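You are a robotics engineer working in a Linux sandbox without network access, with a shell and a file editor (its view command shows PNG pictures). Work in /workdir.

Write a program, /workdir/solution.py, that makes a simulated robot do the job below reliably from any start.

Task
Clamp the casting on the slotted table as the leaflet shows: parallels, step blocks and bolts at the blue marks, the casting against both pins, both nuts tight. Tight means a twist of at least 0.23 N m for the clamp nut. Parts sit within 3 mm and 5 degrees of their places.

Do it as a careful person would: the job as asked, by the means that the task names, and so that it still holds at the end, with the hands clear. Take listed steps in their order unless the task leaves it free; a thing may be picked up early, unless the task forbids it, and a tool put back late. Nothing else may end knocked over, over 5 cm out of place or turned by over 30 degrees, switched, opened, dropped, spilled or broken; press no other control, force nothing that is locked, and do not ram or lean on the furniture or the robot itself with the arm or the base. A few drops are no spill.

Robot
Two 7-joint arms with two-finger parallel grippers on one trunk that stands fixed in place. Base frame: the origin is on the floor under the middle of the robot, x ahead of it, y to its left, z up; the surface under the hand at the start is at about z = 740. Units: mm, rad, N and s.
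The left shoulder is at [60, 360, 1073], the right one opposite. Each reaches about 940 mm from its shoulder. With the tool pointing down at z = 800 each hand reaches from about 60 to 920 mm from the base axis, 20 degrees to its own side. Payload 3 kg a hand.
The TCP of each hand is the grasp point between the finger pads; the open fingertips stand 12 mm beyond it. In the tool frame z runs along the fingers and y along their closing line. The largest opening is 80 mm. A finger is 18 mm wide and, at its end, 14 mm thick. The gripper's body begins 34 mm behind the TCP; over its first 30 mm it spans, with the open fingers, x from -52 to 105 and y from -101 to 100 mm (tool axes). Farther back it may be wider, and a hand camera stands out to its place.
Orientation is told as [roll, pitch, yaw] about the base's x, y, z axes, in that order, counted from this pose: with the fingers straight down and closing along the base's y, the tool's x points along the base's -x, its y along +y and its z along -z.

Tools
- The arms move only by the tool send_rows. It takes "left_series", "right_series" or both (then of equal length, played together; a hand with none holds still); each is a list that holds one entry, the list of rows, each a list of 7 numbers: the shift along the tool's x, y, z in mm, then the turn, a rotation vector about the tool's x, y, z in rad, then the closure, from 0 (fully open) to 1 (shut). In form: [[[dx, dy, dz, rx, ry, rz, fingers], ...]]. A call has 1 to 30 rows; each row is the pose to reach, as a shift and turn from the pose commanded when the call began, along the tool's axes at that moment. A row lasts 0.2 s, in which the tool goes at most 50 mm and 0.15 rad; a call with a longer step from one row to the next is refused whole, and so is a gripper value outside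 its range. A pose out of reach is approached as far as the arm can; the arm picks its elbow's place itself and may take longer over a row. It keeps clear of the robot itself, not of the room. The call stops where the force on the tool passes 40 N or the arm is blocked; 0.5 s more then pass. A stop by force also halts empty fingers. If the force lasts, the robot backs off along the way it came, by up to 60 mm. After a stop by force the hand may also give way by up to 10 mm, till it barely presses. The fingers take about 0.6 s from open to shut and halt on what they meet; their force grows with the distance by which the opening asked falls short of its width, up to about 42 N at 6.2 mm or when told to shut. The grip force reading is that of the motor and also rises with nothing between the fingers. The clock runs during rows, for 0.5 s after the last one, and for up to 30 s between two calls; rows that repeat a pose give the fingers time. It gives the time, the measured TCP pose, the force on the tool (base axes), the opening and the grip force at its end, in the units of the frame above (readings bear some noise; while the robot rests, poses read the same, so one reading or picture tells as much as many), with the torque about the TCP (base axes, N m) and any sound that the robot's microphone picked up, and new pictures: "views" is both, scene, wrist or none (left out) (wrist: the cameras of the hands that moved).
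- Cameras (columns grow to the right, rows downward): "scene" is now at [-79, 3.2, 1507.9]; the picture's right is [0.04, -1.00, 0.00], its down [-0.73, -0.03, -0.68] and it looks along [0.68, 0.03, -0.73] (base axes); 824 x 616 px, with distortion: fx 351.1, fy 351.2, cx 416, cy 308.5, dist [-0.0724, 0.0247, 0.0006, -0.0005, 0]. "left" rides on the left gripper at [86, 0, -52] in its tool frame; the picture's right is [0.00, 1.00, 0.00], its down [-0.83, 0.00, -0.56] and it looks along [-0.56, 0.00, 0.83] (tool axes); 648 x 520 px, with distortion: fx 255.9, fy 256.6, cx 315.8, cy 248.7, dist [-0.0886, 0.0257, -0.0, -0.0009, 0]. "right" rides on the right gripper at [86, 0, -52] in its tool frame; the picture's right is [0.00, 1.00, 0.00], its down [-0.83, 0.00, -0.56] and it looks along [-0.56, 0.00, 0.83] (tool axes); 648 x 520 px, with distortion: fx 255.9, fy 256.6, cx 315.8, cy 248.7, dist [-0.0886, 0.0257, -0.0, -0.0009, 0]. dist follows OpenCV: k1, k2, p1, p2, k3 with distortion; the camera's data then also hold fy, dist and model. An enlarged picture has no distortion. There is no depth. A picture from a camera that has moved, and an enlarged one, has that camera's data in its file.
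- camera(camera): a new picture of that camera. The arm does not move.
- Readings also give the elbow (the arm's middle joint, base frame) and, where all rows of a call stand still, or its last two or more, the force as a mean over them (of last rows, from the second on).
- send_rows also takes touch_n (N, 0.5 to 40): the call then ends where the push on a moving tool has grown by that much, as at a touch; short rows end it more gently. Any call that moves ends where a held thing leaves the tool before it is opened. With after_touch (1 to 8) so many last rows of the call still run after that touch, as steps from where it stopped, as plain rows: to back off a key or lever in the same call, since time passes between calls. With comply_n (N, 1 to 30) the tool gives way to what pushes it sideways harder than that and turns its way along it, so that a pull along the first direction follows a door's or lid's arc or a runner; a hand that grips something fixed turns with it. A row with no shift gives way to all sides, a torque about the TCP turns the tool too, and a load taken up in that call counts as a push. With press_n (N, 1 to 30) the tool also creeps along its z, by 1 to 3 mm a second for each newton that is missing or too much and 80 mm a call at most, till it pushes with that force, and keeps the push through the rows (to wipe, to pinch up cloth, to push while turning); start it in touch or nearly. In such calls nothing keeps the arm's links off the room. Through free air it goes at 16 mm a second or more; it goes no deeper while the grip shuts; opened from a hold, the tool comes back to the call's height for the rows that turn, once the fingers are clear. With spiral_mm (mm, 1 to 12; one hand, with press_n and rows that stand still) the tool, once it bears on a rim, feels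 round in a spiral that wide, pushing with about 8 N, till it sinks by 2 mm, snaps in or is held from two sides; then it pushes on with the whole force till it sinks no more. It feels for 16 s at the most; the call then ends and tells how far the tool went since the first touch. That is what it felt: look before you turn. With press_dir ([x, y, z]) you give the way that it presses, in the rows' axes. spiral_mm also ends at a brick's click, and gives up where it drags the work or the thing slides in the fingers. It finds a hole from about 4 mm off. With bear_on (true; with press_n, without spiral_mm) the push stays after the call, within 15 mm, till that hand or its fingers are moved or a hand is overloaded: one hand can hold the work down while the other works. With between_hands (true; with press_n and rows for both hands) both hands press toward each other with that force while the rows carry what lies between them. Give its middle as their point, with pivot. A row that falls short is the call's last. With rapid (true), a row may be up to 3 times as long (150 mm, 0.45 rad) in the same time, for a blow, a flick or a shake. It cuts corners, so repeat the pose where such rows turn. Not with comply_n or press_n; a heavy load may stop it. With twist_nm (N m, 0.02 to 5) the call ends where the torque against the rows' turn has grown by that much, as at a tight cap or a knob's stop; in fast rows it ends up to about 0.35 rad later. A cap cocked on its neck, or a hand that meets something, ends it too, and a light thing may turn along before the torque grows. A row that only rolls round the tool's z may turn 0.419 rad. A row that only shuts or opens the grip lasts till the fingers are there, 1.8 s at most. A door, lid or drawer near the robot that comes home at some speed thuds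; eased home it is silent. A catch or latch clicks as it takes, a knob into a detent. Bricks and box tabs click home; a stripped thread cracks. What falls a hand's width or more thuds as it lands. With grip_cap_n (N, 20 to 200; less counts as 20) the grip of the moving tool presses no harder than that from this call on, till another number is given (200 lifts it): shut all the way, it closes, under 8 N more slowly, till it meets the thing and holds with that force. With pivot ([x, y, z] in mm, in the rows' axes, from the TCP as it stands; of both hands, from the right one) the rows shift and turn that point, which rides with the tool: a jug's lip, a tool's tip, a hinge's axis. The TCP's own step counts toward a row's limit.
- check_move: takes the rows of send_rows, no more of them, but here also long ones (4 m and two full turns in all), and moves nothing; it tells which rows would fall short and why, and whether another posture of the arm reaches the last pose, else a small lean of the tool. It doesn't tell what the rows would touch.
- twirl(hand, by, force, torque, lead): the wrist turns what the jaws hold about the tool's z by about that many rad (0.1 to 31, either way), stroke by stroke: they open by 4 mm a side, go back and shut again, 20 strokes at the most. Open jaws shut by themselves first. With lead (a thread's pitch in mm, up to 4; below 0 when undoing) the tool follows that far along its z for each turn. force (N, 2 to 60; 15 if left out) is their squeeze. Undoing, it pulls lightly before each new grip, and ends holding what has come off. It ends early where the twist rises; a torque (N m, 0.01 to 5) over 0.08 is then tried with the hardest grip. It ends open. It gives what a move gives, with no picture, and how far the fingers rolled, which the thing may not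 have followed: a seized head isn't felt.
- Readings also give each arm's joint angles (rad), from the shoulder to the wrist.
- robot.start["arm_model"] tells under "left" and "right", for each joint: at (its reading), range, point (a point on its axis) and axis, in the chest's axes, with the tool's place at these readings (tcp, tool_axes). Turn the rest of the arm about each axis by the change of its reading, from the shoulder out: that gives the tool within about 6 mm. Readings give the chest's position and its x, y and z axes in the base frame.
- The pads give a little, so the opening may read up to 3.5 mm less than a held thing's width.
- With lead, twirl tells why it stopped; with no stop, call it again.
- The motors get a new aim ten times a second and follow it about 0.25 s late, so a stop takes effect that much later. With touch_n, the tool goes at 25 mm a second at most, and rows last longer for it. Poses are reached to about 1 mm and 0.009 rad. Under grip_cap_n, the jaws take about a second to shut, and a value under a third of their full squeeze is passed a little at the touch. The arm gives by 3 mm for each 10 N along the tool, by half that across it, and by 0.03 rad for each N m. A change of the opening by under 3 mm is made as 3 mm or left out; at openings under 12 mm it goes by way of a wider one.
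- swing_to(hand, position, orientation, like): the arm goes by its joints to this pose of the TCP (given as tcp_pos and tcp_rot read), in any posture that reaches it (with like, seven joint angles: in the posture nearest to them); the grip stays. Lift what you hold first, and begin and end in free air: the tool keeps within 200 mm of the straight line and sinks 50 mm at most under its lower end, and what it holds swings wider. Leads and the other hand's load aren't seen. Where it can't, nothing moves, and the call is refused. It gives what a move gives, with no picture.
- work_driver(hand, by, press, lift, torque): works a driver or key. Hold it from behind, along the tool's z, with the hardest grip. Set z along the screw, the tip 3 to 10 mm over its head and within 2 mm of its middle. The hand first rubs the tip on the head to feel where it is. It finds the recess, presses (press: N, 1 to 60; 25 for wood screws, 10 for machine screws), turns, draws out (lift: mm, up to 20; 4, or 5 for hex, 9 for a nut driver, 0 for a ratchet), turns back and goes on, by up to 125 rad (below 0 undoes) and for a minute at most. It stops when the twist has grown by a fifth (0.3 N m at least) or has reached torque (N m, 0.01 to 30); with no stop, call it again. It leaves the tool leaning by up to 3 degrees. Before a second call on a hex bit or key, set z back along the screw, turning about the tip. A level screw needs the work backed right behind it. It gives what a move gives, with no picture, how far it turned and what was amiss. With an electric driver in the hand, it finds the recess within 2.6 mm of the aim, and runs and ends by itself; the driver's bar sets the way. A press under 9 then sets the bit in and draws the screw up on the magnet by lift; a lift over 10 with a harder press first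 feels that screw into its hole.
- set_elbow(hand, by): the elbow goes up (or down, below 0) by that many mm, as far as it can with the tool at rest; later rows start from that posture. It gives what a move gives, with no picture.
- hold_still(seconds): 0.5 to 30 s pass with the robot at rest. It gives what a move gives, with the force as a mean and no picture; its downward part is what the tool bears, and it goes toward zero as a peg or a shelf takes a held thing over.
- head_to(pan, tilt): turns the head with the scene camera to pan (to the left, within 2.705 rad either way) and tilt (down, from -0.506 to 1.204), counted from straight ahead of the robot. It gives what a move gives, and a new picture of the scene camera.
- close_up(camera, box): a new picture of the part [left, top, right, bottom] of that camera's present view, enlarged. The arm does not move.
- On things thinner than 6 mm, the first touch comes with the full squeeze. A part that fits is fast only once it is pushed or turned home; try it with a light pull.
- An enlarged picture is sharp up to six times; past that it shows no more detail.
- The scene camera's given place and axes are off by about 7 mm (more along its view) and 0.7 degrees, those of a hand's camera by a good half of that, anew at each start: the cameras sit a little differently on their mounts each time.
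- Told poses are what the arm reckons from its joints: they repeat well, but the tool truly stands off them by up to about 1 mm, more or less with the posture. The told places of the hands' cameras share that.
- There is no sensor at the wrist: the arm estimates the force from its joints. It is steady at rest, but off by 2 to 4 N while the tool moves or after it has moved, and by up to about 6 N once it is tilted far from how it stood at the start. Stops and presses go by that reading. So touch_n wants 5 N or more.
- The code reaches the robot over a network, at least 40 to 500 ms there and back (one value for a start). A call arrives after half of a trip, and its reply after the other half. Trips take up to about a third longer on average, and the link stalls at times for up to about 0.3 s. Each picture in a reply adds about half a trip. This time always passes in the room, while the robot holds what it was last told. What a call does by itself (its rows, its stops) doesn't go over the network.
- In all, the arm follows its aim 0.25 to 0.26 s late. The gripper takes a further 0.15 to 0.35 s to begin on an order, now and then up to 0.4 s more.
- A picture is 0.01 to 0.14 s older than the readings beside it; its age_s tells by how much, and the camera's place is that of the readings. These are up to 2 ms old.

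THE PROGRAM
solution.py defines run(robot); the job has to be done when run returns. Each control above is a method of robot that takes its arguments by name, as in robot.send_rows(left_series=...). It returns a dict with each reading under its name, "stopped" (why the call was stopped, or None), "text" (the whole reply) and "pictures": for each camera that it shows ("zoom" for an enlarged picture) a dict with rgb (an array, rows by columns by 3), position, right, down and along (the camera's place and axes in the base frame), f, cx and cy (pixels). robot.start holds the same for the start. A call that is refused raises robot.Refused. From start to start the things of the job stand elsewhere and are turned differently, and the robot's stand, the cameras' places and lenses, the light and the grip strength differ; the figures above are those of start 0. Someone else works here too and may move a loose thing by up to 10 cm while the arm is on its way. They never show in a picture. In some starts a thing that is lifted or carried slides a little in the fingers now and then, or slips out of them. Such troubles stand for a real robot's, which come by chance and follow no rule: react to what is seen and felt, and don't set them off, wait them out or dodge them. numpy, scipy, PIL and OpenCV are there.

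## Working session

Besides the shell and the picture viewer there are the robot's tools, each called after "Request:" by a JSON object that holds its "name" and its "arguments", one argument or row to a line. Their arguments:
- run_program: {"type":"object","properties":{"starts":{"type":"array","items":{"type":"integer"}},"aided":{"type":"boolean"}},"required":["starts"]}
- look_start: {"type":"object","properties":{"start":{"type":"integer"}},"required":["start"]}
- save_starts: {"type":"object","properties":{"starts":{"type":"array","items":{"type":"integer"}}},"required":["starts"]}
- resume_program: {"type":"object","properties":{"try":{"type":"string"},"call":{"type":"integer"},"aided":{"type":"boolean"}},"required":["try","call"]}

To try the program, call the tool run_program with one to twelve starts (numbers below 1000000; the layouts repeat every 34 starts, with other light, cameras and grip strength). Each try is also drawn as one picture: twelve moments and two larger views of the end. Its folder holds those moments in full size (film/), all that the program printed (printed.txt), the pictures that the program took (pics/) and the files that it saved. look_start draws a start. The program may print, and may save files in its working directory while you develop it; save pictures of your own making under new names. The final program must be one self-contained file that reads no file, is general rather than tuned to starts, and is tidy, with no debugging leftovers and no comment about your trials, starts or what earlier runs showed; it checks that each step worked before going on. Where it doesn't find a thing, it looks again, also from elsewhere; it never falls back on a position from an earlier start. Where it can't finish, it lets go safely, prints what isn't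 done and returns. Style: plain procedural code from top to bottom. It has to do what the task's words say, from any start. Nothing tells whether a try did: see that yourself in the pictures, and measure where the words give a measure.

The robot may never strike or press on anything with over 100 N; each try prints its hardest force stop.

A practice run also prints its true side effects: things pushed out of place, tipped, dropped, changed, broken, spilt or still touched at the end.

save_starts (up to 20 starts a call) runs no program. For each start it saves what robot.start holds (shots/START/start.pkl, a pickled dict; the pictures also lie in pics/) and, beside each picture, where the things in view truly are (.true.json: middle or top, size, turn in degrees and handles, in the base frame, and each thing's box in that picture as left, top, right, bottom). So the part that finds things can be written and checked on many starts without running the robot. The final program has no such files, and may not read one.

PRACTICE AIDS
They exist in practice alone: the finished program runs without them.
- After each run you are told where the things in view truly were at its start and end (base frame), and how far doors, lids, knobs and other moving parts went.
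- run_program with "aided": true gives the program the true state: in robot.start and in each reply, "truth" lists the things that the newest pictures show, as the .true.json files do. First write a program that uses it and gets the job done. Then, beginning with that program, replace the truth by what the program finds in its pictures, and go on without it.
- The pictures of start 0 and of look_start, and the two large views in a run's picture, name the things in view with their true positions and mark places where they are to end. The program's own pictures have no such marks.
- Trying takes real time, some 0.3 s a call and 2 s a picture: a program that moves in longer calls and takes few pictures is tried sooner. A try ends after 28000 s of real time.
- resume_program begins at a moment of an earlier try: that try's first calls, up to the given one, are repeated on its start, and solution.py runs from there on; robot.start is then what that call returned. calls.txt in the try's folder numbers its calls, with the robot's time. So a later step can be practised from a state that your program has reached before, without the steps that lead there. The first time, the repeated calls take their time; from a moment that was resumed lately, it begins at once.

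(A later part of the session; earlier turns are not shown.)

```bash
cd /workdir; sed -n 521,1000p solution.py
```

```text
    blind = grown(silhouette(view, hand_in_view(view)), 6 + 0.03 * view.f)
    wood = (trays > table) & (blind == 0) & (view.warmth > job.mat_colour[view.hand][0] + 0.27)
    if wood.sum() > 8000:
        job.wood_colour[view.hand] = np.median(view.warmth[wood]), np.median(view.blueness[wood])
    warmth, blueness = job.wood_colour.get(view.hand, job.mat_colour[view.hand] + [0.38, -0.22])
    greyness = view.blueness - blueness - 1.5 * (view.warmth - warmth)
    small = cv2.resize(view.light, None, fx=0.25 / scale, fy=0.25 / scale, interpolation=cv2.INTER_AREA)
    around = cv2.blur(cv2.morphologyEx(small, cv2.MORPH_CLOSE, np.ones((17, 17))), (5, 5))
    view.shade = view.light - cv2.resize(around, tuple(view.size))
    view.brass = ramp(-greyness, 0.2, 0.35)
    dark = ramp(-view.shade, 0.75, 1.05)
    on_wood, on_mat = np.maximum.reduce([ramp(greyness, 0.17, 0.3), view.brass, dark]), np.maximum(off_mat(view), dark)
    either = grown(trays, 1 + scale) > grown(trays, -1 - scale)
    foreground = np.where(either, np.minimum(on_mat, on_wood), np.where(trays, on_wood, on_mat))
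    tops = silhouette(view, [(TRAY_BOARD, pose @ np.diag([1, 1, 0, 1])) for pose in job.trays.values()])
    view.known = (grown(table, 1 + scale) == 0) & (blind == 0)
    view.known &= (grown(np.uint8(trays > tops), 1) == 0) | (view.brass > 0.5)
    if job.leaflet is not None:
        view.known &= silhouette(view, [(LEAFLET, job.leaflet)]) == 0
    pixels = np.dstack(np.meshgrid(*map(np.arange, view.size)))
    view.known &= (job.bench[cells_of(onto_level(view, pixels, BENCH_Z))] | trays) > 0
    view.foreground = np.float32(foreground * view.known)

    spread = 1.6 * scale
    known = cv2.GaussianBlur(np.float32(view.known), (0, 0), spread)
    smooth = cv2.GaussianBlur(view.foreground, (0, 0), spread) / np.maximum(known, 0.05)
    falls = [-cv2.Sobel(smooth, cv2.CV_32F, *order) * known * spread * 2.5 / 8 for order in ((1, 0), (0, 1))]
    fresh = 1 - grown(known_edges(view), 2 * scale)
    ridges = [ridge * fresh for ridge in ridges_of(view, scale, 1.3)]
    view.features = np.float32(np.dstack(falls + ridges)).reshape(-1, 4)


def note_bench(views):
    """Widen the map of the bench by the mat that these views show."""
    for view in views:
        mat = (off_mat(view) < 0.3) & (abs(view.blueness - job.mat_colour[view.hand][1]) < 0.1)
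        _, labels, stats, _ = cv2.connectedComponentsWithStats(cv2.erode(np.uint8(mat), np.ones((5, 5))))
        rows, columns = np.nonzero((labels > 0) & (stats[labels, cv2.CC_STAT_AREA] > 5000))
        seen = onto_level(view, np.c_[columns, rows][::7], BENCH_Z)[:, :2]
        job.bench[cells_of(seen[norm(seen - job.table[:2, 3], axis=1) < 800])] = 1
    cv2.fillConvexPoly(job.bench, cv2.convexHull(cv2.findNonZero(job.bench)), 1)


def resting_ways(kind, lean=0):
    """The attitudes, coarsely spaced, in which a part may lie, or lean on something by so many degrees."""
    faces, period = {
        "parallel": ([("x", 0), ("x", 90)], 180),
        "casting": ([("x", 0), ("x", 90), ("x", 180), ("y", 90)], 180),
        "block": ([("x", 0), ("x", 90), ("x", -90), ("y", 90), ("y", -131)], 360),
        "strap": ([("x", 0), ("x", 180), ("x", 90), ("x", -90), ("y", 20), ("y", -20)], 360),
        "pin": ([("x", 0), ("x", 180), ("x", 90)], 360),
        "bolt": ([("x", 0), ("x", 93)], 360),
        "washer": ([("x", 0), ("x", 30), ("x", 90)], 360),
        "nut": ([("x", tilt) for tilt in range(0, 181, 30)], 360),
    }[kind]
    tips = [turn(axis, angle) for axis in "xy" for angle in (lean, -lean)] if lean else [np.eye(4)]
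    ways = []
    for axis, tilt in faces:
        yaws = np.arange(0, period, 30 if kind in ("nut", "washer") else 12)
        if kind in ROUND and tilt in (0, 180):
            yaws = yaws[:7] if kind == "bolt" else yaws[:1]
        ways += [turn("z", yaw) @ tip @ turn(axis, tilt) for yaw in yaws for tip in tips]
    return ways


def floor_under(points):
    """The height of the bench, or of the tray on it, under each point."""
    floor = np.full(len(points), BENCH_Z)
    for tray in job.trays.values():
        floor[np.all(abs(apply(inv(tray), points)[:, :2]) < (136, 106), 1)] = tray[2, 3]
    return floor


def best_spot(shape, attitude, views, spots, levels):
    """Among spots for its middle and levels to rest on, where a part in this attitude matches the views best."""
    rise = -apply(attitude, shape.corners - shape.centre)[:, 2].min()
    places = np.array([np.c_[spots, np.full(len(spots), level + rise)] for level in levels]).reshape(-1, 3)
    middle = places.mean(0)
    pose = shift(*middle) @ attitude @ shift(*-shape.centre)
    scores = np.where(places[:, 2] - rise < floor_under(places) - 3, -10.0, 0.0)
    for view in views:
        seen, pixels, _, across, outline = visible_edges(shape, pose, view)
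        if outline.sum() < 8:
            continue
        keep = slice(None, None, 1 + len(seen) // 70)
        lengths, pixels, across, outline = shape.lengths[seen][keep], pixels[keep], across[keep], outline[keep]
        rim, ridge = lengths * outline / max(lengths @ outline, 1), 0.6 * lengths / lengths.sum()
        weights = np.c_[across * rim[:, None], doubled(across) * ridge[:, None]]
        at = np.rint((project(view, places) - project(view, middle))[:, None] + pixels).astype(int)
        at = np.clip(at[..., 1], 0, view.size[1] - 1) * view.size[0] + np.clip(at[..., 0], 0, view.size[0] - 1)
        scores += view.features.take(at, axis=0).reshape(len(places), -1) @ np.float32(weights).ravel()
    best = scores.argmax()
    return scores[best] / len(views), shift(*places[best] - middle) @ pose


def likeness(kind, pose, views, others=()):
    """How well a part's outline and colour agree with the foreground of the views, from 0 to 1."""
    shape, fills, rims, colours = SHAPES[kind], [], [], []
    for view in views:
        scale = pixels_per_mm(view, pose[:3, 3])
        body = silhouette(view, [(shape, pose)])
        free = view.known & (grown(silhouette(view, others), scale) == 0)
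        inside = (grown(body, -0.8 * scale) > 0) & free
        rim = (grown(body, 1 + 4 * scale) > grown(body, 1 + scale)) & free
        if inside.sum() > 20 and rim.sum() > 20:
            fills.append(view.foreground[inside].mean())
            rims.append(view.foreground[rim].mean())
            colours.append((view.brass[inside].mean(), np.median(view.shade[inside])))
    if not fills:
        return 0.85 if on_table(pose[:3, 3], 40) else 0.4
    brass, shade = np.mean(colours, 0)
    if kind == "nut":
        colour = ramp(brass, 0.1, 0.4)
    elif kind == "block":
        colour = ramp(-shade, 0.2, 0.5)
    elif kind in ("strap", "bolt"):
        colour = ramp(-brass, -0.5, -0.2)
    else:
        colour = ramp(-brass, -0.5, -0.2) * ramp(shade, -0.9, -0.6)
    return ramp(np.mean(fills), 0.3, 0.75) * (1 - 0.8 * np.mean(rims)) * colour


def resting_levels(kind, spots):
    """The heights on which a part may rest at these spots: mat, tray and holders, or the table and what is on it."""
    levels = []
    if not on_table(spots).all():
        levels += [0, 12] + [20] * (kind in ("strap", "washer"))
    if on_table(spots).mean() > 0.3:
        levels += [32, 50, 74, 87] + {"pin": [20], "bolt": [9, 13], "strap": [83], "nut": [99]}.get(kind, [])
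    return BENCH_Z + np.array(levels)


def settled(kind, pose, view):
    """A pose rid of small errors of sight: level if it nearly is, and down on what it nearly rests on."""
    shape = SHAPES[kind]
    centre = apply(pose, shape.centre)
    upmost = max(np.vstack([pose[:3, :3].T, -pose[:3, :3].T]), key=lambda axis: axis[2])
    if angle_between(upmost, UP) < 4 and (kind != "bolt" or pose[2, 2] > 0.9):
        pose = turned_about(pose, centre, aligning(upmost, UP))
    drop = min(resting_levels(kind, centre[None]) + 0.1 - apply(pose, shape.corners)[:, 2].min(), key=abs)
    sight = centre - view.camera[:3, 3]
    return shift(*sight * drop / sight[2]) @ pose if abs(drop) < 3.5 else pose


def fit_part(kind, pose, views, others):
    """Fit a part from a first guess; gives its pose and a grade. It cannot lie sunk into the bench or a tray."""
    shape = SHAPES[kind]
    pose, share = fit_shape(shape, pose, views, (3, 2.5, 2, 1.5, 1), others=among(others))
    corners = apply(pose, shape.corners)
    sunk = np.max(floor_under(corners) - corners[:, 2])
    return pose, share * likeness(kind, pose, views, others) * (1 - ramp(sunk, 2.5, 6))


def search_ways(kind, ways, views, spots, others, guesses, faintest):
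    """The best pose of a part near one of these attitudes with its middle over one of the spots, and its grade."""
    shape, levels, guesses = SHAPES[kind], resting_levels(kind, spots), list(guesses)
    trials = [best_spot(shape, way, views, spots, levels) for way in ways]
    trials.sort(key=lambda trial: -trial[0])
    nudges = [np.eye(4), turn("z", 6), turn("z", -6)]
    nudges += [turn("z", yaw) @ turn("x", 13) @ turn("z", -yaw) for yaw in range(0, 360, 60)]
    nearby = np.mgrid[-3:3.1:1.5, -3:3.1:1.5].reshape(2, -1).T
    for score, pose in trials[:4]:
        if score > max(faintest, 0.75 * trials[0][0]):
            middle, attitude = apply(pose, shape.centre), pose_of(axes=pose[:3, :3])
            foot = apply(pose, shape.corners)[:, 2].min()
            feet = sorted({*levels, *np.clip(foot + np.array([-8, -4, 4]), BENCH_Z, None)})
            nudged = [best_spot(shape, nudge @ attitude, views, middle[:2] + nearby, feet) for nudge in nudges]
            guesses.append(max(nudged, key=lambda trial: trial[0])[1])
    if not guesses:
        return trials[0][1], 0.0
    results = [fit_part(kind, guess, views, others) for guess in guesses + [trials[0][1]]]
    pose, grade = max(results, key=lambda result: result[1])
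    if grade < 0.4:
        return pose, grade
    if kind in WAISTS:
        results.append(fit_part(kind, pose @ turned_about(np.eye(4), WAISTS[kind] * UP, turn("x", 180)), views, others))
    # Of two poses that fit, the one that accounts for more edges is the likelier.
    return max(results, key=lambda result: (result[1] - 0.35) * sum(
        shape.lengths[visible_edges(shape, result[0], view)[0]].sum() for view in views))


def search_part(kind, views, spots, others, guesses=(), faintest=0.2):
    """The best pose of a part over the spots, and its grade; it lies flat unless leaning fits clearly better."""
    flat = search_ways(kind, resting_ways(kind), views, spots, others, guesses, faintest)
    if 0.2 < flat[1] < 0.65:
        leaning = search_ways(kind, resting_ways(kind, 30), views, spots, others, (), faintest)
        if leaning[1] > flat[1] + 0.1:
            return leaning
    return flat


def unexplained_patches(views, things):
    """Patches of the bench, as lists of spots, over which all views show something other than these things."""
    cell = 3.0
    x, y = np.mgrid[300:1050:cell, job.table[1, 3] - 630:job.table[1, 3] + 630:cell]
    filled = np.zeros(x.shape, np.uint8)
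    rests = [view.foreground * (1 - grown(silhouette(view, things), 1.5)) for view in views]
    for z in BENCH_Z + np.array([4, 10, 16, 23, 30]):
        pixels = [project(view, np.dstack([x, y, np.full_like(x, z)])) for view in views]
        filled |= np.min([sample(rest, at) for rest, at in zip(rests, pixels)], 0) > 0.55
    count, labels = cv2.connectedComponents(cv2.morphologyEx(filled, cv2.MORPH_OPEN, np.ones((2, 2)), anchor=(0, 0)))
    patches = []
    for label in range(1, count):
        patch = np.uint8(labels == label)
        if 8 <= patch.sum() < 2500:
            inside = grown(cv2.morphologyEx(patch, cv2.MORPH_CLOSE, np.ones((5, 5))), 1) > 0
            patches.append(np.c_[x[inside], y[inside]])
    return patches


def find_parts(views, wanted, known):
    """Explain what the views show by parts of the wanted kinds; gives (kind, pose, grade) triples."""
    for view in views:
        mark_foreground(view)
    wanted, known, found, tried = list(wanted), list(known), [], set()
    for _ in range(3):
        offers = []
        for spots in unexplained_patches(views, known):
            if spots.tobytes() in tried:
                continue
            tried.add(spots.tobytes())
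            spots = spots[::1 + len(spots) // 500]
            area = 9 * len(spots)
            kinds = [kind for kind in FOOTPRINTS if kind in wanted and min(FOOTPRINTS[kind], 2160) < area]
            for kind in sorted(kinds, key=lambda kind: abs(np.log(2 * FOOTPRINTS[kind] / area))):
                offers.append((kind, *search_part(kind, views, spots, known)))
                if offers[-1][2] > 0.8:
                    break
        for kind, pose, grade in sorted(offers, key=lambda offer: -offer[2]):
            if grade > 0.4 and kind in wanted and not any(overlap((SHAPES[kind], pose), thing) for thing in known):
                wanted.remove(kind)
                known.append((SHAPES[kind], pose))
                found.append((kind, pose, grade))
        if not offers or not wanted:
            break
    return found


def find_on_table(kind, views):
    """The table has the colour of the parts, so on it they are found by their edges alone; gives a pose or None."""
    known, tile = table_and_parts(), np.mgrid[-24:24.1:3, -24:24.1:3, 0:1].reshape(3, -1).T
    offers = [search_part(kind, views, apply(job.table, tile + [x, y, 0])[:, :2], known, faintest=0.08)
              for x in (-48, 0, 48) for y in (-96, -48, 0, 48, 96)]
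    solids = [(shape, pose) for shape, pose in known if shape is not SHAPES["bolt"]]
    offers = [(pose, grade) for pose, grade in offers
              if grade > 0.55 and not any(overlap((SHAPES[kind], pose), thing) for thing in solids)]
    guesses = [step.pose for step in steps_left() if step.kind == kind]
    if kind == "bolt":      # it may stand anywhere in a slot, or lie in it with its head sticking out
        guesses += [shift(x, y, -19) for x in range(-70, 71, 4) for y in (-60, 60)]
        guesses += [turn("z", yaw) @ shift(x, y, -14) @ turn("y", 90)
                    for yaw in (0, 180) for x in range(-107, -76, 5) for y in (-60, 0, 60)]
    offers += [fit_part(kind, job.table @ guess, views, known) for guess in guesses]
    offers = [(pose, grade) for pose, grade in offers if grade > 0.45 and not is_known(kind, pose)]
    return max(offers, key=lambda offer: offer[1], default=None)


def overlap(first, second):
    """Whether two (shape, pose) pairs claim the same space."""
    for (shape, pose), (other, other_pose) in ((first, second), (second, first)):
        points = apply(inv(other_pose) @ pose, shape.centre + 0.9 * (shape.points - shape.centre))
        inside = np.any([(points @ faces[:, :3].T + faces[:, 3]).max(1) < -1 for faces in other.planes], 0)
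        if inside.mean() > 0.06:
            return True
    return False


# ---------------------------------------------------------------- room for the hands

def skin(shape, spacing):
    """A shape's corners, and points spread evenly over its surface."""
    points = []
    for piece in shape.pieces:
        for a, b, c in piece[ConvexHull(piece).simplices]:
            count = int(3 * max(norm(a - b), norm(b - c), norm(c - a)) / spacing) + 1
            u, v = np.array(np.triu_indices(count + 1))[:, :, None] / count
            points.append(a * u + b * (v - u) + c * (1 - v))
    points = np.vstack(points) / spacing
    points = points[np.argsort(norm(points - np.rint(points), axis=1))]
    return np.vstack([shape.corners, spacing * points[np.unique(np.rint(points), axis=0, return_index=True)[1]]])


FINGER_SKIN = skin(FINGER, 4.0)
PALM_SKIN = skin(PALM, 9.0)
PALM_SKIN = np.vstack([PALM_SKIN[PALM_SKIN[:, 2] > -104], PALM_SKIN[PALM_SKIN[:, 2] <= -104][::8]])
MAP_CORNER, MAP_SIZE = np.array([150.0, -900.0]), np.array([1100, 1800])


def finger_poses(opening):
    return [turn("z", yaw) @ shift(y=opening / 2) for yaw in (0, 180)]


def finger_points(opening):
    return np.vstack([apply(pose, FINGER_SKIN) for pose in finger_poses(opening)])


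def hand_points(opening):
    return np.vstack([finger_points(opening), PALM_SKIN])


def height_map(things):
    """The height of the bench and these things over each square millimetre."""
    heights = np.full(MAP_SIZE, BENCH_Z, np.float32)
    for shape, pose in things:
        for piece, faces in zip(shape.pieces, shape.planes):
            corners, faces = apply(pose, piece), faces @ inv(pose)
            low = np.clip(corners[:, :2].min(0) - MAP_CORNER, 0, MAP_SIZE).astype(int)
            high = np.clip(corners[:, :2].max(0) - MAP_CORNER + 2, 0, MAP_SIZE).astype(int)
            window = np.s_[low[0]:high[0], low[1]:high[1]]
            cells = np.moveaxis(np.mgrid[window], 0, -1) + MAP_CORNER
            rising = faces[:, 2] >= 0
            cuts = -(cells @ faces[:, :2].T + faces[:, 3]) / (faces[:, 2] + np.where(rising, 1e-6, -1e-6))
            top, bottom = cuts[..., rising].min(-1), cuts[..., ~rising].max(-1)
            heights[window] = np.maximum(heights[window], np.where(top > bottom, top, 0))
    return heights


def cells_of(points):
    """Where points lie on a map of the bench, as an index."""
    cells = np.clip((points[..., :2] - (MAP_CORNER - 0.5)).astype(int), 0, MAP_SIZE - 1)
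    return cells[..., 0], cells[..., 1]


def headroom(heights, points):
    """How far the lowest of the points stays above the height map."""
    return (points[..., 2] - heights[cells_of(points)]).min(-1)


def on_table(points, margin=0.0):
    """Whether points lie over the table's top."""
    offsets = (np.asarray(points)[..., :2] - job.table[:2, 3]) @ job.table[:2, :2]
    return np.all(abs(offsets) < np.array([70, 115]) + margin, -1)


def parts_about(*but):
    """The parts whose places are known, as (shape, pose) pairs."""
    return [(SHAPES[part.kind], part.pose) for part in job.parts
            if not any(part is other for other in (job.held, *but))]


def table_and_parts(*but):
    return [(TABLE, job.table)] + parts_about(*but)


def hand_in_view(view):
    if view.tool is None:
        return []
    return [(FINGER, view.tool @ pose) for pose in finger_poses(view.opening)] + view.load


def in_the_way(view, others=(), margin=1.0):
    """What may hide an edge in a view, as (shape, pose, margin) triples."""
    return ([(shape, pose, margin) for shape, pose in hand_in_view(view)]
            + [(TRAY_BOARD, pose, -2.5) for pose in job.trays.values()]
            + [(shape, pose, -0.4) for shape, pose in others])


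def among(others):
    """For fitting a shape that stands among these things: what may hide it in each view."""
    return lambda view: in_the_way(view, others)


def posture(hand, tools):
    """For tool poses: how far the wrist is from the shoulder, and how far the hand is twisted on it."""
    x, y, z, position = np.moveaxis(tools[..., :3, :], -1, 0)
    back = job.shoulders[hand] - (position - 207 * z)
    across, aside, along = (np.sum(back * axis, -1) for axis in (x, y, z))
    return np.hypot(np.hypot(across, aside) - 88, along), np.degrees(np.arctan2(aside, across))


def close_to(poses, other, distance, angle):
    """Whether poses lie within so many mm and degrees of another."""
    gaps = inv(other) @ poses
    cosines = np.trace(gaps, axis1=-2, axis2=-1) / 2 - 1
    return (norm(gaps[..., :3, 3], axis=-1) < distance) & (cosines > np.cos(np.radians(angle)))


def strain(hand, tools):
    """How awkward tool poses are for an arm; 100 or more is beyond it."""
    stretch, twist = posture(hand, tools)
    near_stop = abs(wrap(twist + 45 * HANDS[hand]))
    shortfalls = sum(close_to(tools, pose, 90, 18) for pose in job.unreached[hand])
    return (6 * ramp(stretch, 660, 712) + 100 * (stretch > 712) + abs(twist) / 90
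            + 5 * ramp(near_stop, 115, 150) + 100 * (near_stop > 150) + 50 * shortfalls)


# ---------------------------------------------------------------- moving

def command(name, **arguments):
    """Call the robot and keep its readings."""
    try:
        reply = getattr(job.robot, name)(**arguments)
    except job.robot.Refused as refusal:
        raise Trouble(f"{name} was refused: {refusal}") from None
    if "left_tcp_pos" in reply:
        job.readings = reply
    return reply


def tool_of(hand):
    attitude = Rotation.from_euler("xyz", job.readings[hand + "_tcp_rot"]).as_matrix()
    return pose_of(job.readings[hand + "_tcp_pos"], attitude) @ POINTING_DOWN


def opening_of(hand):
    return job.readings[hand + "_gripper_width"]


def rows_for(hand, poses):
    moves = inv(tool_of(hand)) @ np.array(poses)
    rows = np.c_[moves[:, :3, 3], Rotation.from_matrix(moves[:, :3, :3]).as_rotvec(),
                 np.full(len(moves), job.closure[hand])]
    return {hand + "_series": [rows.round(5).tolist()]}


def note_slip(hand):
    """A part that has slipped is either gone, or caught again lower down by a narrower place."""
    set_fingers(hand, 0)
    part, tool = job.held, tool_of(hand)
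    job.grip.width, job.hold = opening_of(hand), inv(tool) @ shift(z=-15) @ tool @ job.hold
    if opening_of(hand) < 3:
        job.held = None
        forget(part)
    raise Trouble(f"the {part.kind} slipped")


def follow(hand, poses, **options):
    """Go through the poses, a row for each; tells whether something stopped the hand."""
    for first in range(0, len(poses), 30):
        reply = command("send_rows", **rows_for(hand, poses[first:first + 30]), **options)
        if job.held and (opening_of(hand) < job.grip.width - 4.5 or "left the tool" in str(reply["stopped"])):
            note_slip(hand)
        if reply["stopped"]:
            return True
    return False


def route(hand, start, end, step=35.0, turn_step=7.0):
    """Poses on a straight line, the tool turning the way that its last joint allows."""
    ends = []
    for pose in (start, end):
        lean = aligning(-UP, pose[:3, 2])
        yaw = bearing(-(inv(lean) @ pose)[:3, 0])
        middle = bearing(pose[:3, 3] - job.shoulders[hand]) - 45 * HANDS[hand]
        ends.append(np.r_[pose[:3, 3], np.degrees(cv2.Rodrigues(lean[:3, :3])[0][:, 0]), middle + wrap(yaw - middle)])
    change = ends[1] - ends[0]
    count = int(max(norm(change[:3]) / step, (norm(change[3:6]) + abs(change[6])) / turn_step)) + 1
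    return [shift(*way[:3]) @ turn(unit(way[3:6]), norm(way[3:6])) @ turn("z", way[6]) @ POINTING_DOWN
            for way in np.linspace(*ends, count + 1)[1:]]


def move(hand, target, step=20.0, **options):
    """Go straight to a pose; tells whether something stopped the hand."""
    return follow(hand, route(hand, tool_of(hand), target, step), **options)


def feel(hand, target, step, touch):
    """Go gently to a pose unless something is in the way; tells whether something is.

    The force reading jumps when the arm changes direction, so a touch counts only if it repeats.
    """
    stops = []
    while move(hand, target, step, touch_n=touch):
        stops.append(tool_of(hand)[:3, 3])
        if len(stops) > 3 or len(stops) > 1 and norm(stops[-1] - stops[-2]) < 1:
            return True
    return False


def roll(hand, angle, step, **options):
    """Turn the hand clockwise about the vertical between its pads; tells whether something stopped it."""
    tool = tool_of(hand)
    axis, step = (tool[:3, 2], step) if angle_between(tool[:3, 2], -UP) < 2.5 else (-UP, 8)
    angles = np.linspace(0, angle, int(abs(angle) / step) + 2)[1:]
    return follow(hand, [turned_about(tool, apply(tool, 7 * UP), turn(axis, part)) for part in angles], **options)


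def rise(hand, height):
    """Lift the empty hand gently. If a finger has caught on something, go back and open wider."""
    start = tool_of(hand)
    for _ in range(3):
```

```bash
cd /workdir; sed -n 1001,1500p solution.py
```

```text
        if not feel(hand, shift(z=height) @ start, 5.0, 10):
            return
        feel(hand, shift(z=-2) @ start, 1.0, 10)
        set_fingers(hand, opening_of(hand) + 10)
    raise Trouble(f"the {hand} hand is caught")


def set_fingers(hand, opening, **options):
    job.closure[hand] = float(np.clip(1 - opening / 80, 0, 1))
    command("send_rows", **rows_for(hand, [tool_of(hand)]), **options)


def way_over(hand, start, end, points, heights):
    """Poses that lead from start to end over everything in between."""
    probes = np.array([start] + route(hand, start, end, 8.0, 3.0))
    room = headroom(heights, points @ probes[:, :3, :3].transpose(0, 2, 1) + probes[:, None, :3, 3])
    cruise = np.max(probes[:, 2, 3] - room + 14, initial=0.0, where=room < 14)
    above = [shift(z=max(0.0, cruise - pose[2, 3])) @ pose for pose in (start, end)]
    step = 25.0 if job.held else 35.0
    return (route(hand, start, above[0], 15.0) + [above[0]] + route(hand, *above, step)
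            + [above[1]] + route(hand, above[1], end, 15.0))


def travel(hand, target):
    """Take a hand, and what it holds, to a pose."""
    points = hand_points(opening_of(hand))
    if job.held:
        points = np.vstack([points, apply(job.hold, SHAPES[job.held.kind].points)])
    heights = grown(height_map(furniture() + parts_about()), 6)
    for _ in range(2):
        if follow(hand, way_over(hand, tool_of(hand), target, points, heights)):
            raise Trouble(f"the {hand} hand was stopped on its way")
        if close_to(tool_of(hand), target, 4, 3.2):
            return
    job.unreached[hand].append(target)
    raise Trouble(f"the {hand} hand did not get there")


def park(hand):
    """Take a hand up and out to its own side, and bring its elbow back upright."""
    rest = shift(530, 520 * HANDS[hand], 1090) @ POINTING_DOWN
    if norm(tool_of(hand) - rest) > 10:
        travel(hand, rest)
        heading = np.radians(bearing(rest[:3, 3] - job.shoulders[hand]))
        command("swing_to", hand=hand, position=rest[:3, 3].tolist(), orientation=[0, 0, 0],
                like=[-heading, -0.1, 0, 2.1, 0, 1.1, -heading])


def take_over(hand):
    """Make this the working hand; the other makes way."""
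    if job.working != hand:
        park(job.working)
    job.working = hand


def within_reach(hand, stations):
    """Ask the robot whether the hand can go through these poses."""
    take_over(hand)
    poses = []
    for start, end in zip([tool_of(hand)] + stations, stations):
        poses += route(hand, start, end, 300.0, 50.0)
    return "fall short" not in command("check_move", **rows_for(hand, poses[:30]))["text"]


# ---------------------------------------------------------------- looking

def picture_of(hand, point, radius):
    """An enlarged view of what lies within so many mm of a point."""
    lens = job.robot.start["pictures"][hand]
    seen = apply(inv(tool_of(hand) @ job.mounts[hand] @ job.mount_error.get(hand, np.eye(4))), point)
    matrix = np.array([[lens["f"], 0, lens["cx"]], [0, lens["fy"], lens["cy"]], [0, 0, 1]])
    middle = cv2.projectPoints(seen[None], np.zeros(3), np.zeros(3), matrix, np.array(lens["dist"], float))[0].ravel()
    size = np.array(lens["rgb"].shape[1::-1])
    half = size * np.clip(radius * lens["f"] / seen[2] / size[1], 0.085, 0.5)
    middle = np.clip(middle, half, size - half)
    picture = command("close_up", camera=hand, box=[int(edge) for edge in np.r_[middle - half, middle + half]])
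    view = make_view(picture["pictures"]["zoom"], hand)
    view.tool, view.opening = tool_of(hand), opening_of(hand)
    return view


def looking_pose(hand, point, distance, azimuth, elevation, aside):
    """The tool pose that shows a point from a direction, so many degrees clear of the picture's middle."""
    mount = job.mounts[hand]
    sight = turn("y", aside)[:3, :3] @ mount[:3, 2]
    attitude = turn("z", azimuth) @ turn("y", elevation - 90 + angle_between(sight, UP)) @ POINTING_DOWN
    return shift(*point - apply(attitude, mount[:3, 3] + distance * sight)) @ attitude


def look_at(hand, point, distance, radius, directions, sideways=0):
    """Views of a point from as near to each (azimuth, elevation) as the arm gets, the hand so many mm off the line."""
    heights, points = grown(height_map(furniture() + parts_about()), 10), hand_points(opening_of(hand))
    ahead = bearing(point - job.shoulders[hand])
    aside = np.clip(np.degrees(np.arctan2(radius, distance)) - 14, 0, 14)
    views = []
    for azimuth, elevation in directions:
        offers = [(abs(swing) / 12 + abs(dip) / 6 + back / 25,
                   looking_pose(hand, point, distance + back, ahead + azimuth + swing, elevation + dip, aside)
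                   @ shift(y=sideways))
                  for swing in range(-75, 76, 15) for dip in (10, 0, -10, -20, -30) for back in (0, 50, 120, 220)]
        offers = sorted(((cost + strain(hand, pose), pose) for cost, pose in offers), key=lambda offer: offer[0])
        clear = [pose for cost, pose in offers if cost < 100 and headroom(heights, apply(pose, points)) > 20]
        pose = next((pose for pose in clear[:5] + clear[5::8] if within_reach(hand, [pose])), None)
        if pose is None:
            raise Trouble(f"the {hand} hand finds no place to look from")
        travel(hand, pose)
        views.append(picture_of(hand, point, radius))
    return views


# ---------------------------------------------------------------- choosing a grip

# Where the pads may squeeze a part: the axis along which they close, and the box between them.
# A box without length stands for a cylinder, which may be taken from any side.
PINCHES = {
    "parallel": [(axis, (-37.9, 37.9, -4.9, 4.9, 0, 18)) for axis in range(3)],
    "casting": [(1, (-42, 42, -25.9, 25.9, 0, 24)), (2, (-15, 15, -15, 15, 0, 33)), (1, (0, 0, -16.8, 16.8, 24, 33))],
    "block": [(1, (-12, 24, -12, 12, 0, 28)), (1, (0, 24, -12, 12, 0, 42)), (0, (-24, 24, -12, 12, 0, 14)),
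              (0, (-12, 24, -12, 12, 14, 28)), (0, (0, 24, -12, 12, 28, 42)), (2, (0, 24, -12, 12, 0, 42)),
              (2, (-12, 0, -12, 12, 0, 28)), (2, (-24, -12, -12, 12, 0, 14))],
    "strap": [(1, (-30, 39, -13, 13, 0, 13)), (2, (8, 39, -13, 13, 0, 13))],
    "pin": [(1, (0, 0, -7.2, 7.2, 13, 45))],
    "bolt": [(1, (0, 0, -4.9, 4.9, 70, 86)), (1, (0, 0, -4.3, 4.3, 8, 38)),     # pads catch at the thread's end
             (0, (-8.8, 8.8, -7, 7, 0, 6)), (1, (-7, 7, -8.8, 8.8, 0, 6))],
    "washer": [(1, (0, 0, -12.4, 12.4, 0, 5))],
    "nut": [(1, (0, 0, -14.2, 14.2, 4, 16))],
}
# The turns about its middle that leave a part looking the same.
SYMMETRIES = {
    "parallel": [turn("z", yaw) @ turn("x", roll) for yaw in (0, 180) for roll in (0, 180)],
    "casting": [turn("z", yaw) for yaw in (0, 180)],
    "block": [np.eye(4)],
    "strap": [np.eye(4)],
    "pin": [turn("z", yaw) for yaw in range(0, 360, 15)],
    "bolt": [turn("z", yaw) for yaw in range(0, 360, 90)],
    "washer": [turn("z", yaw) @ turn("x", roll) for yaw in range(0, 360, 15) for roll in (0, 180)],
    "nut": [turn("z", yaw) for yaw in range(0, 360, 15)],
}
# The sides that may be up when a part is put down on the way, by how many quarter turns they leave.
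STAGES = {
    "parallel": [[(0, 0, 1), (0, 0, -1)], [(0, 1, 0), (0, -1, 0)]],
    "casting": [[(0, 0, 1)], [(1, 0, 0), (-1, 0, 0)], [(0, 1, 0), (0, -1, 0), (0, 0, -1)]],
    "block": [[(0, 0, 1)], [(0, 1, 0), (0, -1, 0), (-1, 0, 0)]],
    "strap": [[(0, 0, 1)], [(-1, 0, 0)], [(0, 1, 0), (0, -1, 0), (0, 0, -1)]],
    "pin": [[(0, 0, 1)], [(1, 0, 0), (-1, 0, 0)]],
    "bolt": [[(0, 0, 1)], [(1, 0, 0), (-1, 0, 0)]],
    "washer": [[(0, 0, 1), (0, 0, -1)]],
    "nut": [[(0, 0, 1)], [(1, 0, 0), (-1, 0, 0)]],
}
# From how steep a tilt a part settles by itself onto the side that it is put down on.
SETTLING = {"parallel": 12, "casting": 9, "block": 15, "strap": 0, "pin": 0, "bolt": 0, "washer": 30, "nut": 28}


def lookalikes(kind, pose):
    return [pose @ turned_about(np.eye(4), SHAPES[kind].centre, symmetry) for symmetry in SYMMETRIES[kind]]


def ways_to_grip(part):
    """The attitudes in which the hand may come at a part, each with its pad contact; all in the part's frame."""
    up, ways = part.pose[2, :3], []
    level = 0.0 if part.kind == "bolt" and up[2] > 0.9 else bearing(up)
    for axis, limits in PINCHES[part.kind]:
        low, high = np.reshape(limits, (3, 2)).T.astype(float)
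        width, cylinder = high[axis] - low[axis], low[0] == high[0]
        low[axis] = high[axis] = (low[axis] + high[axis]) / 2
        face = np.stack(np.meshgrid(*[np.linspace(a, b, int(b - a) + 1) for a, b in zip(low, high)]), -1).reshape(-1, 3)
        for spin in range(0, 360, 15) if cylinder else (0, 180):
            closing = apply(turn("z", level + spin), np.eye(3)[1]) if cylinder else np.eye(3)[axis] * (1 - spin / 90)
            if abs(closing @ up) > 0.45:
                continue
            down = unit(closing * (closing @ up) - up)
            square = [side * sign for side in np.eye(3) for sign in (1, -1) if abs(side @ closing) < 0.01]
            nearest = max(square, key=lambda side: side @ down)
            if cylinder and nearest @ down < 0.71:
                nearest = np.cross(closing, UP)
            for pitch in range(0, 360, 5):
                approach = apply(turn(closing, pitch), nearest)
                if approach @ up < -0.57:
                    ways.append(Record(axes=np.c_[np.cross(closing, approach), closing, approach], face=face,
                                       width=width, cylinder=cylinder, spots=None))
    return ways


def clear_spots(way, part, maps):
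    """The places for the TCP at which a way to grip has a good hold and room, with their costs and openings."""
    shape = SHAPES[part.kind]
    face, balance = way.face @ way.axes, shape.balance @ way.axes
    middle = np.clip(shape.balance, way.face.min(0), way.face.max(0)) @ way.axes
    spots = np.array([middle + [x, 0, z] for x in (0, -3, 3, -6, 6, -9, 9, -13, 13, -18, 18, -25, 25)
                      for z in np.arange(-60, 12, 1.0 if way.width > 60 or part.kind == "washer" else 1.5)])
    spots = spots[(spots[:, 2] > face[:, 2].min() - 10) & (spots[:, 2] < face[:, 2].min() + 32)]
    points = shape.points @ way.axes
    bulges = points[abs(points[:, 1] - middle[1]) > way.width / 2 + 2] - spots[:, None]
    spots = spots[~np.any((abs(bulges[..., 0]) < 9) & (abs(bulges[..., 2] - 2.75) < 9.25), 1)]
    on_pad = face - spots[:, None]
    touch = ramp(np.minimum(9 - abs(on_pad[..., 0]), 9.25 - abs(on_pad[..., 2] - 2.75)), 0, 4 if way.cylinder else 2)
    area = touch.sum(1) * (12 if way.cylinder else 1) + 1e-6
    lever = (touch @ face / (touch.sum(1)[:, None] + 1e-6) - balance) * [1, 0, 1] @ way.axes.T
    sideways = norm(np.cross(lever, part.pose[2, :3]), axis=1) + norm(lever[:, :2], axis=1)
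    costs = 50 / np.sqrt(area) + 0.15 * sideways + 0.03 * norm(lever, axis=1)
    costs += way.cylinder * 0.3 * abs(on_pad[..., 0].mean(1)) * abs(way.axes[2, 2])
    best = np.argsort(costs)[:160]
    best = best[area[best] > 16]
    spots, costs = spots[best] @ way.axes.T, costs[best]
    tools = apply(part.pose, spots), part.pose[:3, :3] @ way.axes
    costs += crowding(maps.bare, *tools, finger_points(way.width)) + crowding(maps.full_wide, *tools, PALM_SKIN)
    for failed in job.failed_grips:
        distances = norm(tools[0] - failed[:3, 3], axis=1)
        costs += 2 * (distances < 5) + 1.5 * (distances < 40) * (abs(tools[1][:, 1] @ failed[:3, 1]) > 0.95)
    spots, costs, tools = spots[costs < 100], costs[costs < 100], (tools[0][costs < 100], tools[1])
    openings = np.minimum(way.width + np.array([12, 20, 6]), 80)
    extra = np.array([crowding(maps.full, *tools, finger_points(opening)) + cost
                      for opening, cost in zip(openings, (0, 0.3, 1.5))])
    costs += extra.min(0) + 2 * (way.width > 70)
    return spots[costs < 100], costs[costs < 100], openings[extra.argmin(0)][costs < 100]


def crowding(maps, positions, axes, points):
    """The cost of the points' nearness to things, for each position of the tool; 100 is a collision."""
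    points = np.float32(points @ axes.T) + np.float32(positions[:, None])
    tight, wide = (headroom(heights, points) for heights in maps)
    return 100 * (tight < 0.7) + 1.5 * ramp(-tight, -2.5, -0.7) + 1.5 * ramp(-wide, -2.5, 0)


def on_nut(hand, seat, lean, angle):
    """The tool's pose on a seated nut, leaning away from the shoulder and then turned back by an angle."""
    yaw = bearing(seat - job.shoulders[hand]) - 45 * HANDS[hand] * (lean == 0)
    return shift(*seat + 11 * UP) @ turn("z", yaw + angle) @ turn("y", -lean) @ POINTING_DOWN @ shift(z=-7)


def lean_for_nut(hand, seat):
    """The least lean of the hand with which an arm reaches a nut all through a stroke."""
    return next((lean for lean in (0, 5, 10, 15, 20) if posture(hand, on_nut(hand, seat, lean, 50))[0] < 704), 25)


def plan_move(part, goals, final=False):
    """The easiest way for either hand to take a part and set it in one of the goal poses, or None."""
    bare = height_map(furniture() + parts_about(part))
    full = np.maximum(bare, height_map([(SHAPES[part.kind], part.pose)]))
    maps = Record(bare=(grown(bare, 1), grown(bare, 3)), full=(grown(full, 1), np.maximum(full, grown(bare, 3))),
                  bare_wide=(grown(bare, 5), grown(bare, 8)), full_wide=(grown(full, 5), grown(full, 8)))
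    ways = [way for way in ways_to_grip(part) if not (final and way.cylinder and part.kind == "casting")]
    if not ways:
        return None
    grips = np.array([pose_of(way.face.mean(0), way.axes) for way in ways])
    picks, places = part.pose @ grips, np.array(goals)[:, None] @ grips
    steepest, stations = 20 if final and part.kind == "bolt" else 55, [places]
    if final and part.kind == "nut":
        seat = goals[0][:3, 3]
        steepest = 4 + min(lean_for_nut(hand, seat) for hand in HANDS)
        stations = [turned_about(places, seat, turn("z", angle)) for angle in (50, -50)]
    leans = [angle_between(tools[..., :3, 2], -UP) for tools in (picks, places)]
    fixed = (leans[0] / 22) ** 2 + (leans[1] / 18) ** 2
    fixed += 100 * (leans[1] > steepest) + 100 * (abs(places[..., 2, 1]) > 0.3)
    effort = np.array([fixed + strain(hand, picks) + strain(hand, np.array(stations)).max(0)
                       + 0.5 * (hand != job.working) + 3 * ramp(-HANDS[hand] * picks[:, 1, 3], 0, 250)
                       for hand in HANDS])
    plans = []
    for index in np.argsort(effort, axis=None)[:1500]:
        side, goal, number = np.unravel_index(index, effort.shape)
        way, cost = ways[number], effort[side, goal, number]
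        if cost >= 100 or len(plans) >= 40:
            break
        if way.spots is None:
            way.spots, way.costs, way.openings = clear_spots(way, part, maps)
        if len(way.spots):
            tools = apply(goals[goal], way.spots), goals[goal][:3, :3] @ way.axes
            costs = cost + way.costs + crowding(maps.bare_wide, *tools, PALM_SKIN)
            costs += crowding(maps.bare, *tools, finger_points(min(way.width + 4, 80)))
            costs += np.minimum(3, crowding(maps.bare, *tools, finger_points(min(way.width + 19, 80))))
            if final and part.kind == "nut":
                costs += 100 * (norm(way.spots[:, :2], axis=1) > 3.5)
            best = costs.argmin()
            if costs[best] < 100:
                plans.append(Record(cost=costs[best], hand=list(HANDS)[side], goal=goals[goal], width=way.width,
                                    tool=pose_of(way.spots[best], way.axes), opening=way.openings[best]))
    for plan in sorted(plans, key=lambda plan: plan.cost)[:20]:
        pick, place = part.pose @ plan.tool, plan.goal @ plan.tool
        if within_reach(plan.hand, [shift(z=60) @ pick, pick, shift(z=60) @ pick, shift(z=60) @ place, place]):
            return plan
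    return None


def free_spots(part):
    """Level places with much room around them, in easy reach of both hands; the best first."""
    heights = height_map(furniture() + parts_about(part))
    uneven = grown(heights, 1) - grown(heights, -1) > 1
    room = cv2.distanceTransform(job.bench * ~(uneven | (heights > BENCH_Z + 13)), cv2.DIST_L2, 3)
    cells = np.argwhere(room[::10, ::10] > SHAPES[part.kind].radius + 18) * 10
    spots = np.c_[cells + MAP_CORNER, heights[tuple(cells.T)]]
    reach = np.max([norm(spots[:, :2] - shoulder[:2], axis=1) for shoulder in job.shoulders.values()], 0)
    costs = np.maximum(reach, 640) - 2 * np.minimum(room[tuple(cells.T)], 80)
    costs += 0.1 * norm(spots - part.pose[:3, 3], axis=1)
    chosen = []
    while len(chosen) < 3 and len(spots) and costs.min() < np.inf:
        chosen.append(spots[costs.argmin()])
        costs[norm(spots - chosen[-1], axis=1) < 90] = np.inf
    return chosen


def poses_on(spot, kind, up, yaws):
    """Poses in which a part rests on a spot, with one of its directions up."""
    shape = SHAPES[kind]
    attitude = turn("x", 180) if up[2] < -0.999 else aligning(up, UP)
    resting = shift(z=-apply(attitude, shape.corners - shape.centre)[:, 2].min()) @ attitude @ shift(*-shape.centre)
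    return [shift(*spot) @ turn("z", yaw) @ resting for yaw in yaws]


def plan_stopover(part):
    """A move to a free spot that leaves a part nearer to upright, or at least turned and easier to get at."""
    now, spots = part.pose[2, :3], free_spots(part)
    for ups in STAGES[part.kind] + [[now]]:
        if part.kind in ROUND and ups[0][2] == 0:
            ups = apply(turn("z", bearing(now)), ups)
        gaps = angle_between(np.array(ups), now)
        tilts = {0, SETTLING[part.kind] * (gaps.min() > 45)}
        for spot in spots:
            offers = []
            for tilt in tilts:
                tilted = [apply(turn(unit(np.cross(up, now)), tilt), up) for up in ups]
                goals = [goal for up in tilted for goal in poses_on(spot, part.kind, up, range(0, 360, 15))]
                if gaps.min() < 20 and ups[0][2] < 1:
                    goals = [goal for goal in goals if abs(bearing((goal @ inv(part.pose))[:3, 0]) - 90) < 45]
                plan = plan_move(part, goals)
                if plan:
                    offers.append((plan.cost + tilt / 6, plan))
            if offers:
                return min(offers, key=lambda offer: offer[0])[1]
    if part.grade < 0.55:
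        forget(part)
        job.decoys.append((SHAPES[part.kind], part.pose))
    raise Trouble(f"no way to get hold of the {part.kind}")


# ---------------------------------------------------------------- keeping track of the bench

def centre_of(part):
    return apply(part.pose, SHAPES[part.kind].centre)


def is_known(kind, pose):
    return any(part.kind == kind and norm(centre_of(part) - apply(pose, SHAPES[kind].centre)) < 8 for part in job.parts)


def add_part(kind, pose, grade):
    if not is_known(kind, pose):
        job.parts.append(Record(kind=kind, pose=pose, grade=grade, step=None, tight=None))


def forget(part):
    job.parts = [other for other in job.parts if other is not part]


def loose_parts():
    return [part for part in job.parts if not part.step]


def missing_kinds(grade=0.55):
    """A kind for each part that has not been seen this well."""
    sure = [part.kind for part in job.parts if part.step or part.grade > grade]
    return [kind for kind in SHAPES for _ in range(2 - (kind == "casting") - sure.count(kind))]


def in_full_view(part, view):
    points, eye = apply(part.pose, SHAPES[part.kind].points), view.camera[:3, 3]
    clear = in_picture(view, project(view, points))
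    for shape, pose, margin in in_the_way(view, table_and_parts(part)):
        clear &= ~hidden_by(shape, apply(inv(pose), points), apply(inv(pose), eye), margin)
    return clear.mean() > 0.65


def take_stock(views, focus=None):
    """Bring the list of loose parts up to date with these views; a doubtful part may prove to be of another kind."""
    for view in views:
        mark_foreground(view)
    for part in loose_parts():
        if part is not focus and not all(in_full_view(part, view) for view in views):
            continue
        others = table_and_parts(part)
        spots = centre_of(part)[:2] + np.mgrid[-15:15.1:2.5, -15:15.1:2.5].reshape(2, -1).T
        if part is focus:
            offers = [(part.kind, *search_part(part.kind, views, spots, others, [part.pose]))]
        else:
            offers = [(part.kind, *fit_part(part.kind, part.pose, views, others))]
        if offers[0][2] < 0.75:
            offers += [(kind, *search_part(kind, views, spots, others)) for kind in dict.fromkeys(missing_kinds())]
        kind, pose, grade = max(offers, key=lambda offer: offer[2] + 0.05 * (offer[0] == part.kind))
        part.kind, part.pose, part.grade = kind, settled(kind, pose, views[-1]), grade
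        if grade < 0.4:
            forget(part)
    for kind, pose, grade in find_parts(views, missing_kinds(0.72), parts_about() + job.decoys):
        add_part(kind, settled(kind, pose, views[-1]), grade)


def survey(point, swing=0):
    """Take stock of a wide piece of the bench, once it is known where the tray on that side is."""
    hand, side = nearer_hand(point), "left" if point[1] > job.table[1, 3] else "right"
    views = look_at(hand, point, 440, 260, [(swing - 15 * HANDS[hand], 82), (swing + 20 * HANDS[hand], 58)])
    note_bench(views)
    find_tray(side, views)
    if side in job.trays:
        take_stock(views)


def beside_table(x, y):
    return job.table[:3, 3] + [x - 15, y, -30]


def get_bearings():
    """Find the table, calibrate the hand cameras on it, then find the leaflet, the trays and the parts."""
    for hand in HANDS:
        park(hand)
    for pan, tilt in ((0.0, 0.82), (0.25, 0.9), (-0.25, 0.75)):
        table, score = table_from_marks(make_view(command("head_to", pan=pan, tilt=tilt)["pictures"]["scene"], "scene"))
        if score < 0.15:
            continue
        job.table = table
        looks = (((0, 45), 0), ((-55, 60), 0), ((55, 60), 0), ((0, 55), 130), ((0, 55), -130))
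        views = [look_at(hand, table[:3, 3], 250, 115, [direction], sideways)[0]
                 for hand in HANDS for direction, sideways in looks]
        if calibrate_cameras(views):
            break
    else:
        raise Trouble("the slotted table was not found")
    learn_mat_colour(views)
    for hand in reversed(HANDS):
        if job.leaflet is None:
            find_leaflet(look_at(hand, beside_table(245, 0), 520, 300, [(0, 55)])[0])
        for swing in (0, 35, -35):
            if hand not in job.trays:
                survey(beside_table(0, 300 * HANDS[hand]), swing)


def nearer_hand(point):
    return min(HANDS, key=lambda hand: norm(point - job.shoulders[hand]) - 60 * (hand == job.working))


def look_closely(part):
    hand = nearer_hand(centre_of(part))
    return look_at(hand, centre_of(part), 210, 85, [(40 * HANDS[hand], 52), (-30 * HANDS[hand], 66)])


def find_loose_part(kind, side):
    """A part of this kind, seen from close by: one that lies on the table, or else one from this side of it."""
    places = ((0, 300), (-85, 0), (0, -300), (0, 0), (130, 0), (0, 550), (0, -550), (-200, 250), (-200, -250))
    looks = [(x, y * side, swing) for swing in (0, 50) for x, y in places]
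    for _ in range(30):
        offers = [part for part in loose_parts() if part.kind == kind]
        if offers:
            part = max(offers, key=lambda part: on_table(centre_of(part)) + 3 * min(part.grade, 0.6)
                       + 0.1 * np.tanh(side * (part.pose[1, 3] - job.table[1, 3]) / 200))
            point = centre_of(part)
            take_stock(look_closely(part), part)
            for part in loose_parts():
                if part.kind == kind and norm(centre_of(part) - point) < 20:
                    return part
        elif looks:
            x, y, swing = looks.pop(0)
            if x or y:
                survey(beside_table(x, y), swing)
            else:
                inspect_table(swing)
    raise Trouble(f"no {kind} was found")


# ---------------------------------------------------------------- taking and setting down

def in_slot(part):
    """Whether a part is a bolt that stands in one of the table's slots."""
    foot = part.pose[:3, 3]
    return part.kind == "bolt" and part.pose[2, 2] > 0.95 and on_table(foot) and foot[2] < job.table[2, 3] - 10


def pick_up(part, plan):
    """Check from above that the part is still there, take it and lift it."""
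    hand, shape, others = plan.hand, SHAPES[part.kind], table_and_parts(part)
    set_fingers(hand, plan.opening)
    travel(hand, shift(z=45) @ part.pose @ plan.tool)
    view = picture_of(hand, centre_of(part), shape.radius + 20)
    fits = [fit_shape(shape, part.pose, [view], reaches, (1, 1, 0.5, 1, 1, 1.5), others=among(others))
            for reaches in ((2, 1.5, 1, 1), (3.5, 2.5, 1.5, 1))]
    pose, share = max(fits, key=lambda fit: fit[1])
    if share < 0.35:
        raise Trouble(f"the {part.kind} is not where it was")
    part.pose = settled(part.kind, pose, view)
    job.failed_grips.append(part.pose @ plan.tool)
    for height, step in ((24, 10), (12, 4), (0, 2.5)):
        if feel(hand, shift(z=height) @ part.pose @ plan.tool, step, 8):
            raise Trouble(f"the fingers met something at the {part.kind}")
    set_fingers(hand, 0)
    if not -3.8 < opening_of(hand) - plan.width < 1.5:
        set_fingers(hand, plan.opening)
        raise Trouble(f"the fingers did not close on the {part.kind}")
    job.held, job.grip, job.hold = part, plan, inv(plan.tool)
    if not in_slot(part) and feel(hand, shift(z=25) @ tool_of(hand), 3.0, 15):
        let_go(hand)
        raise Trouble(f"the {part.kind} did not come free")
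    job.failed_grips.clear()
```

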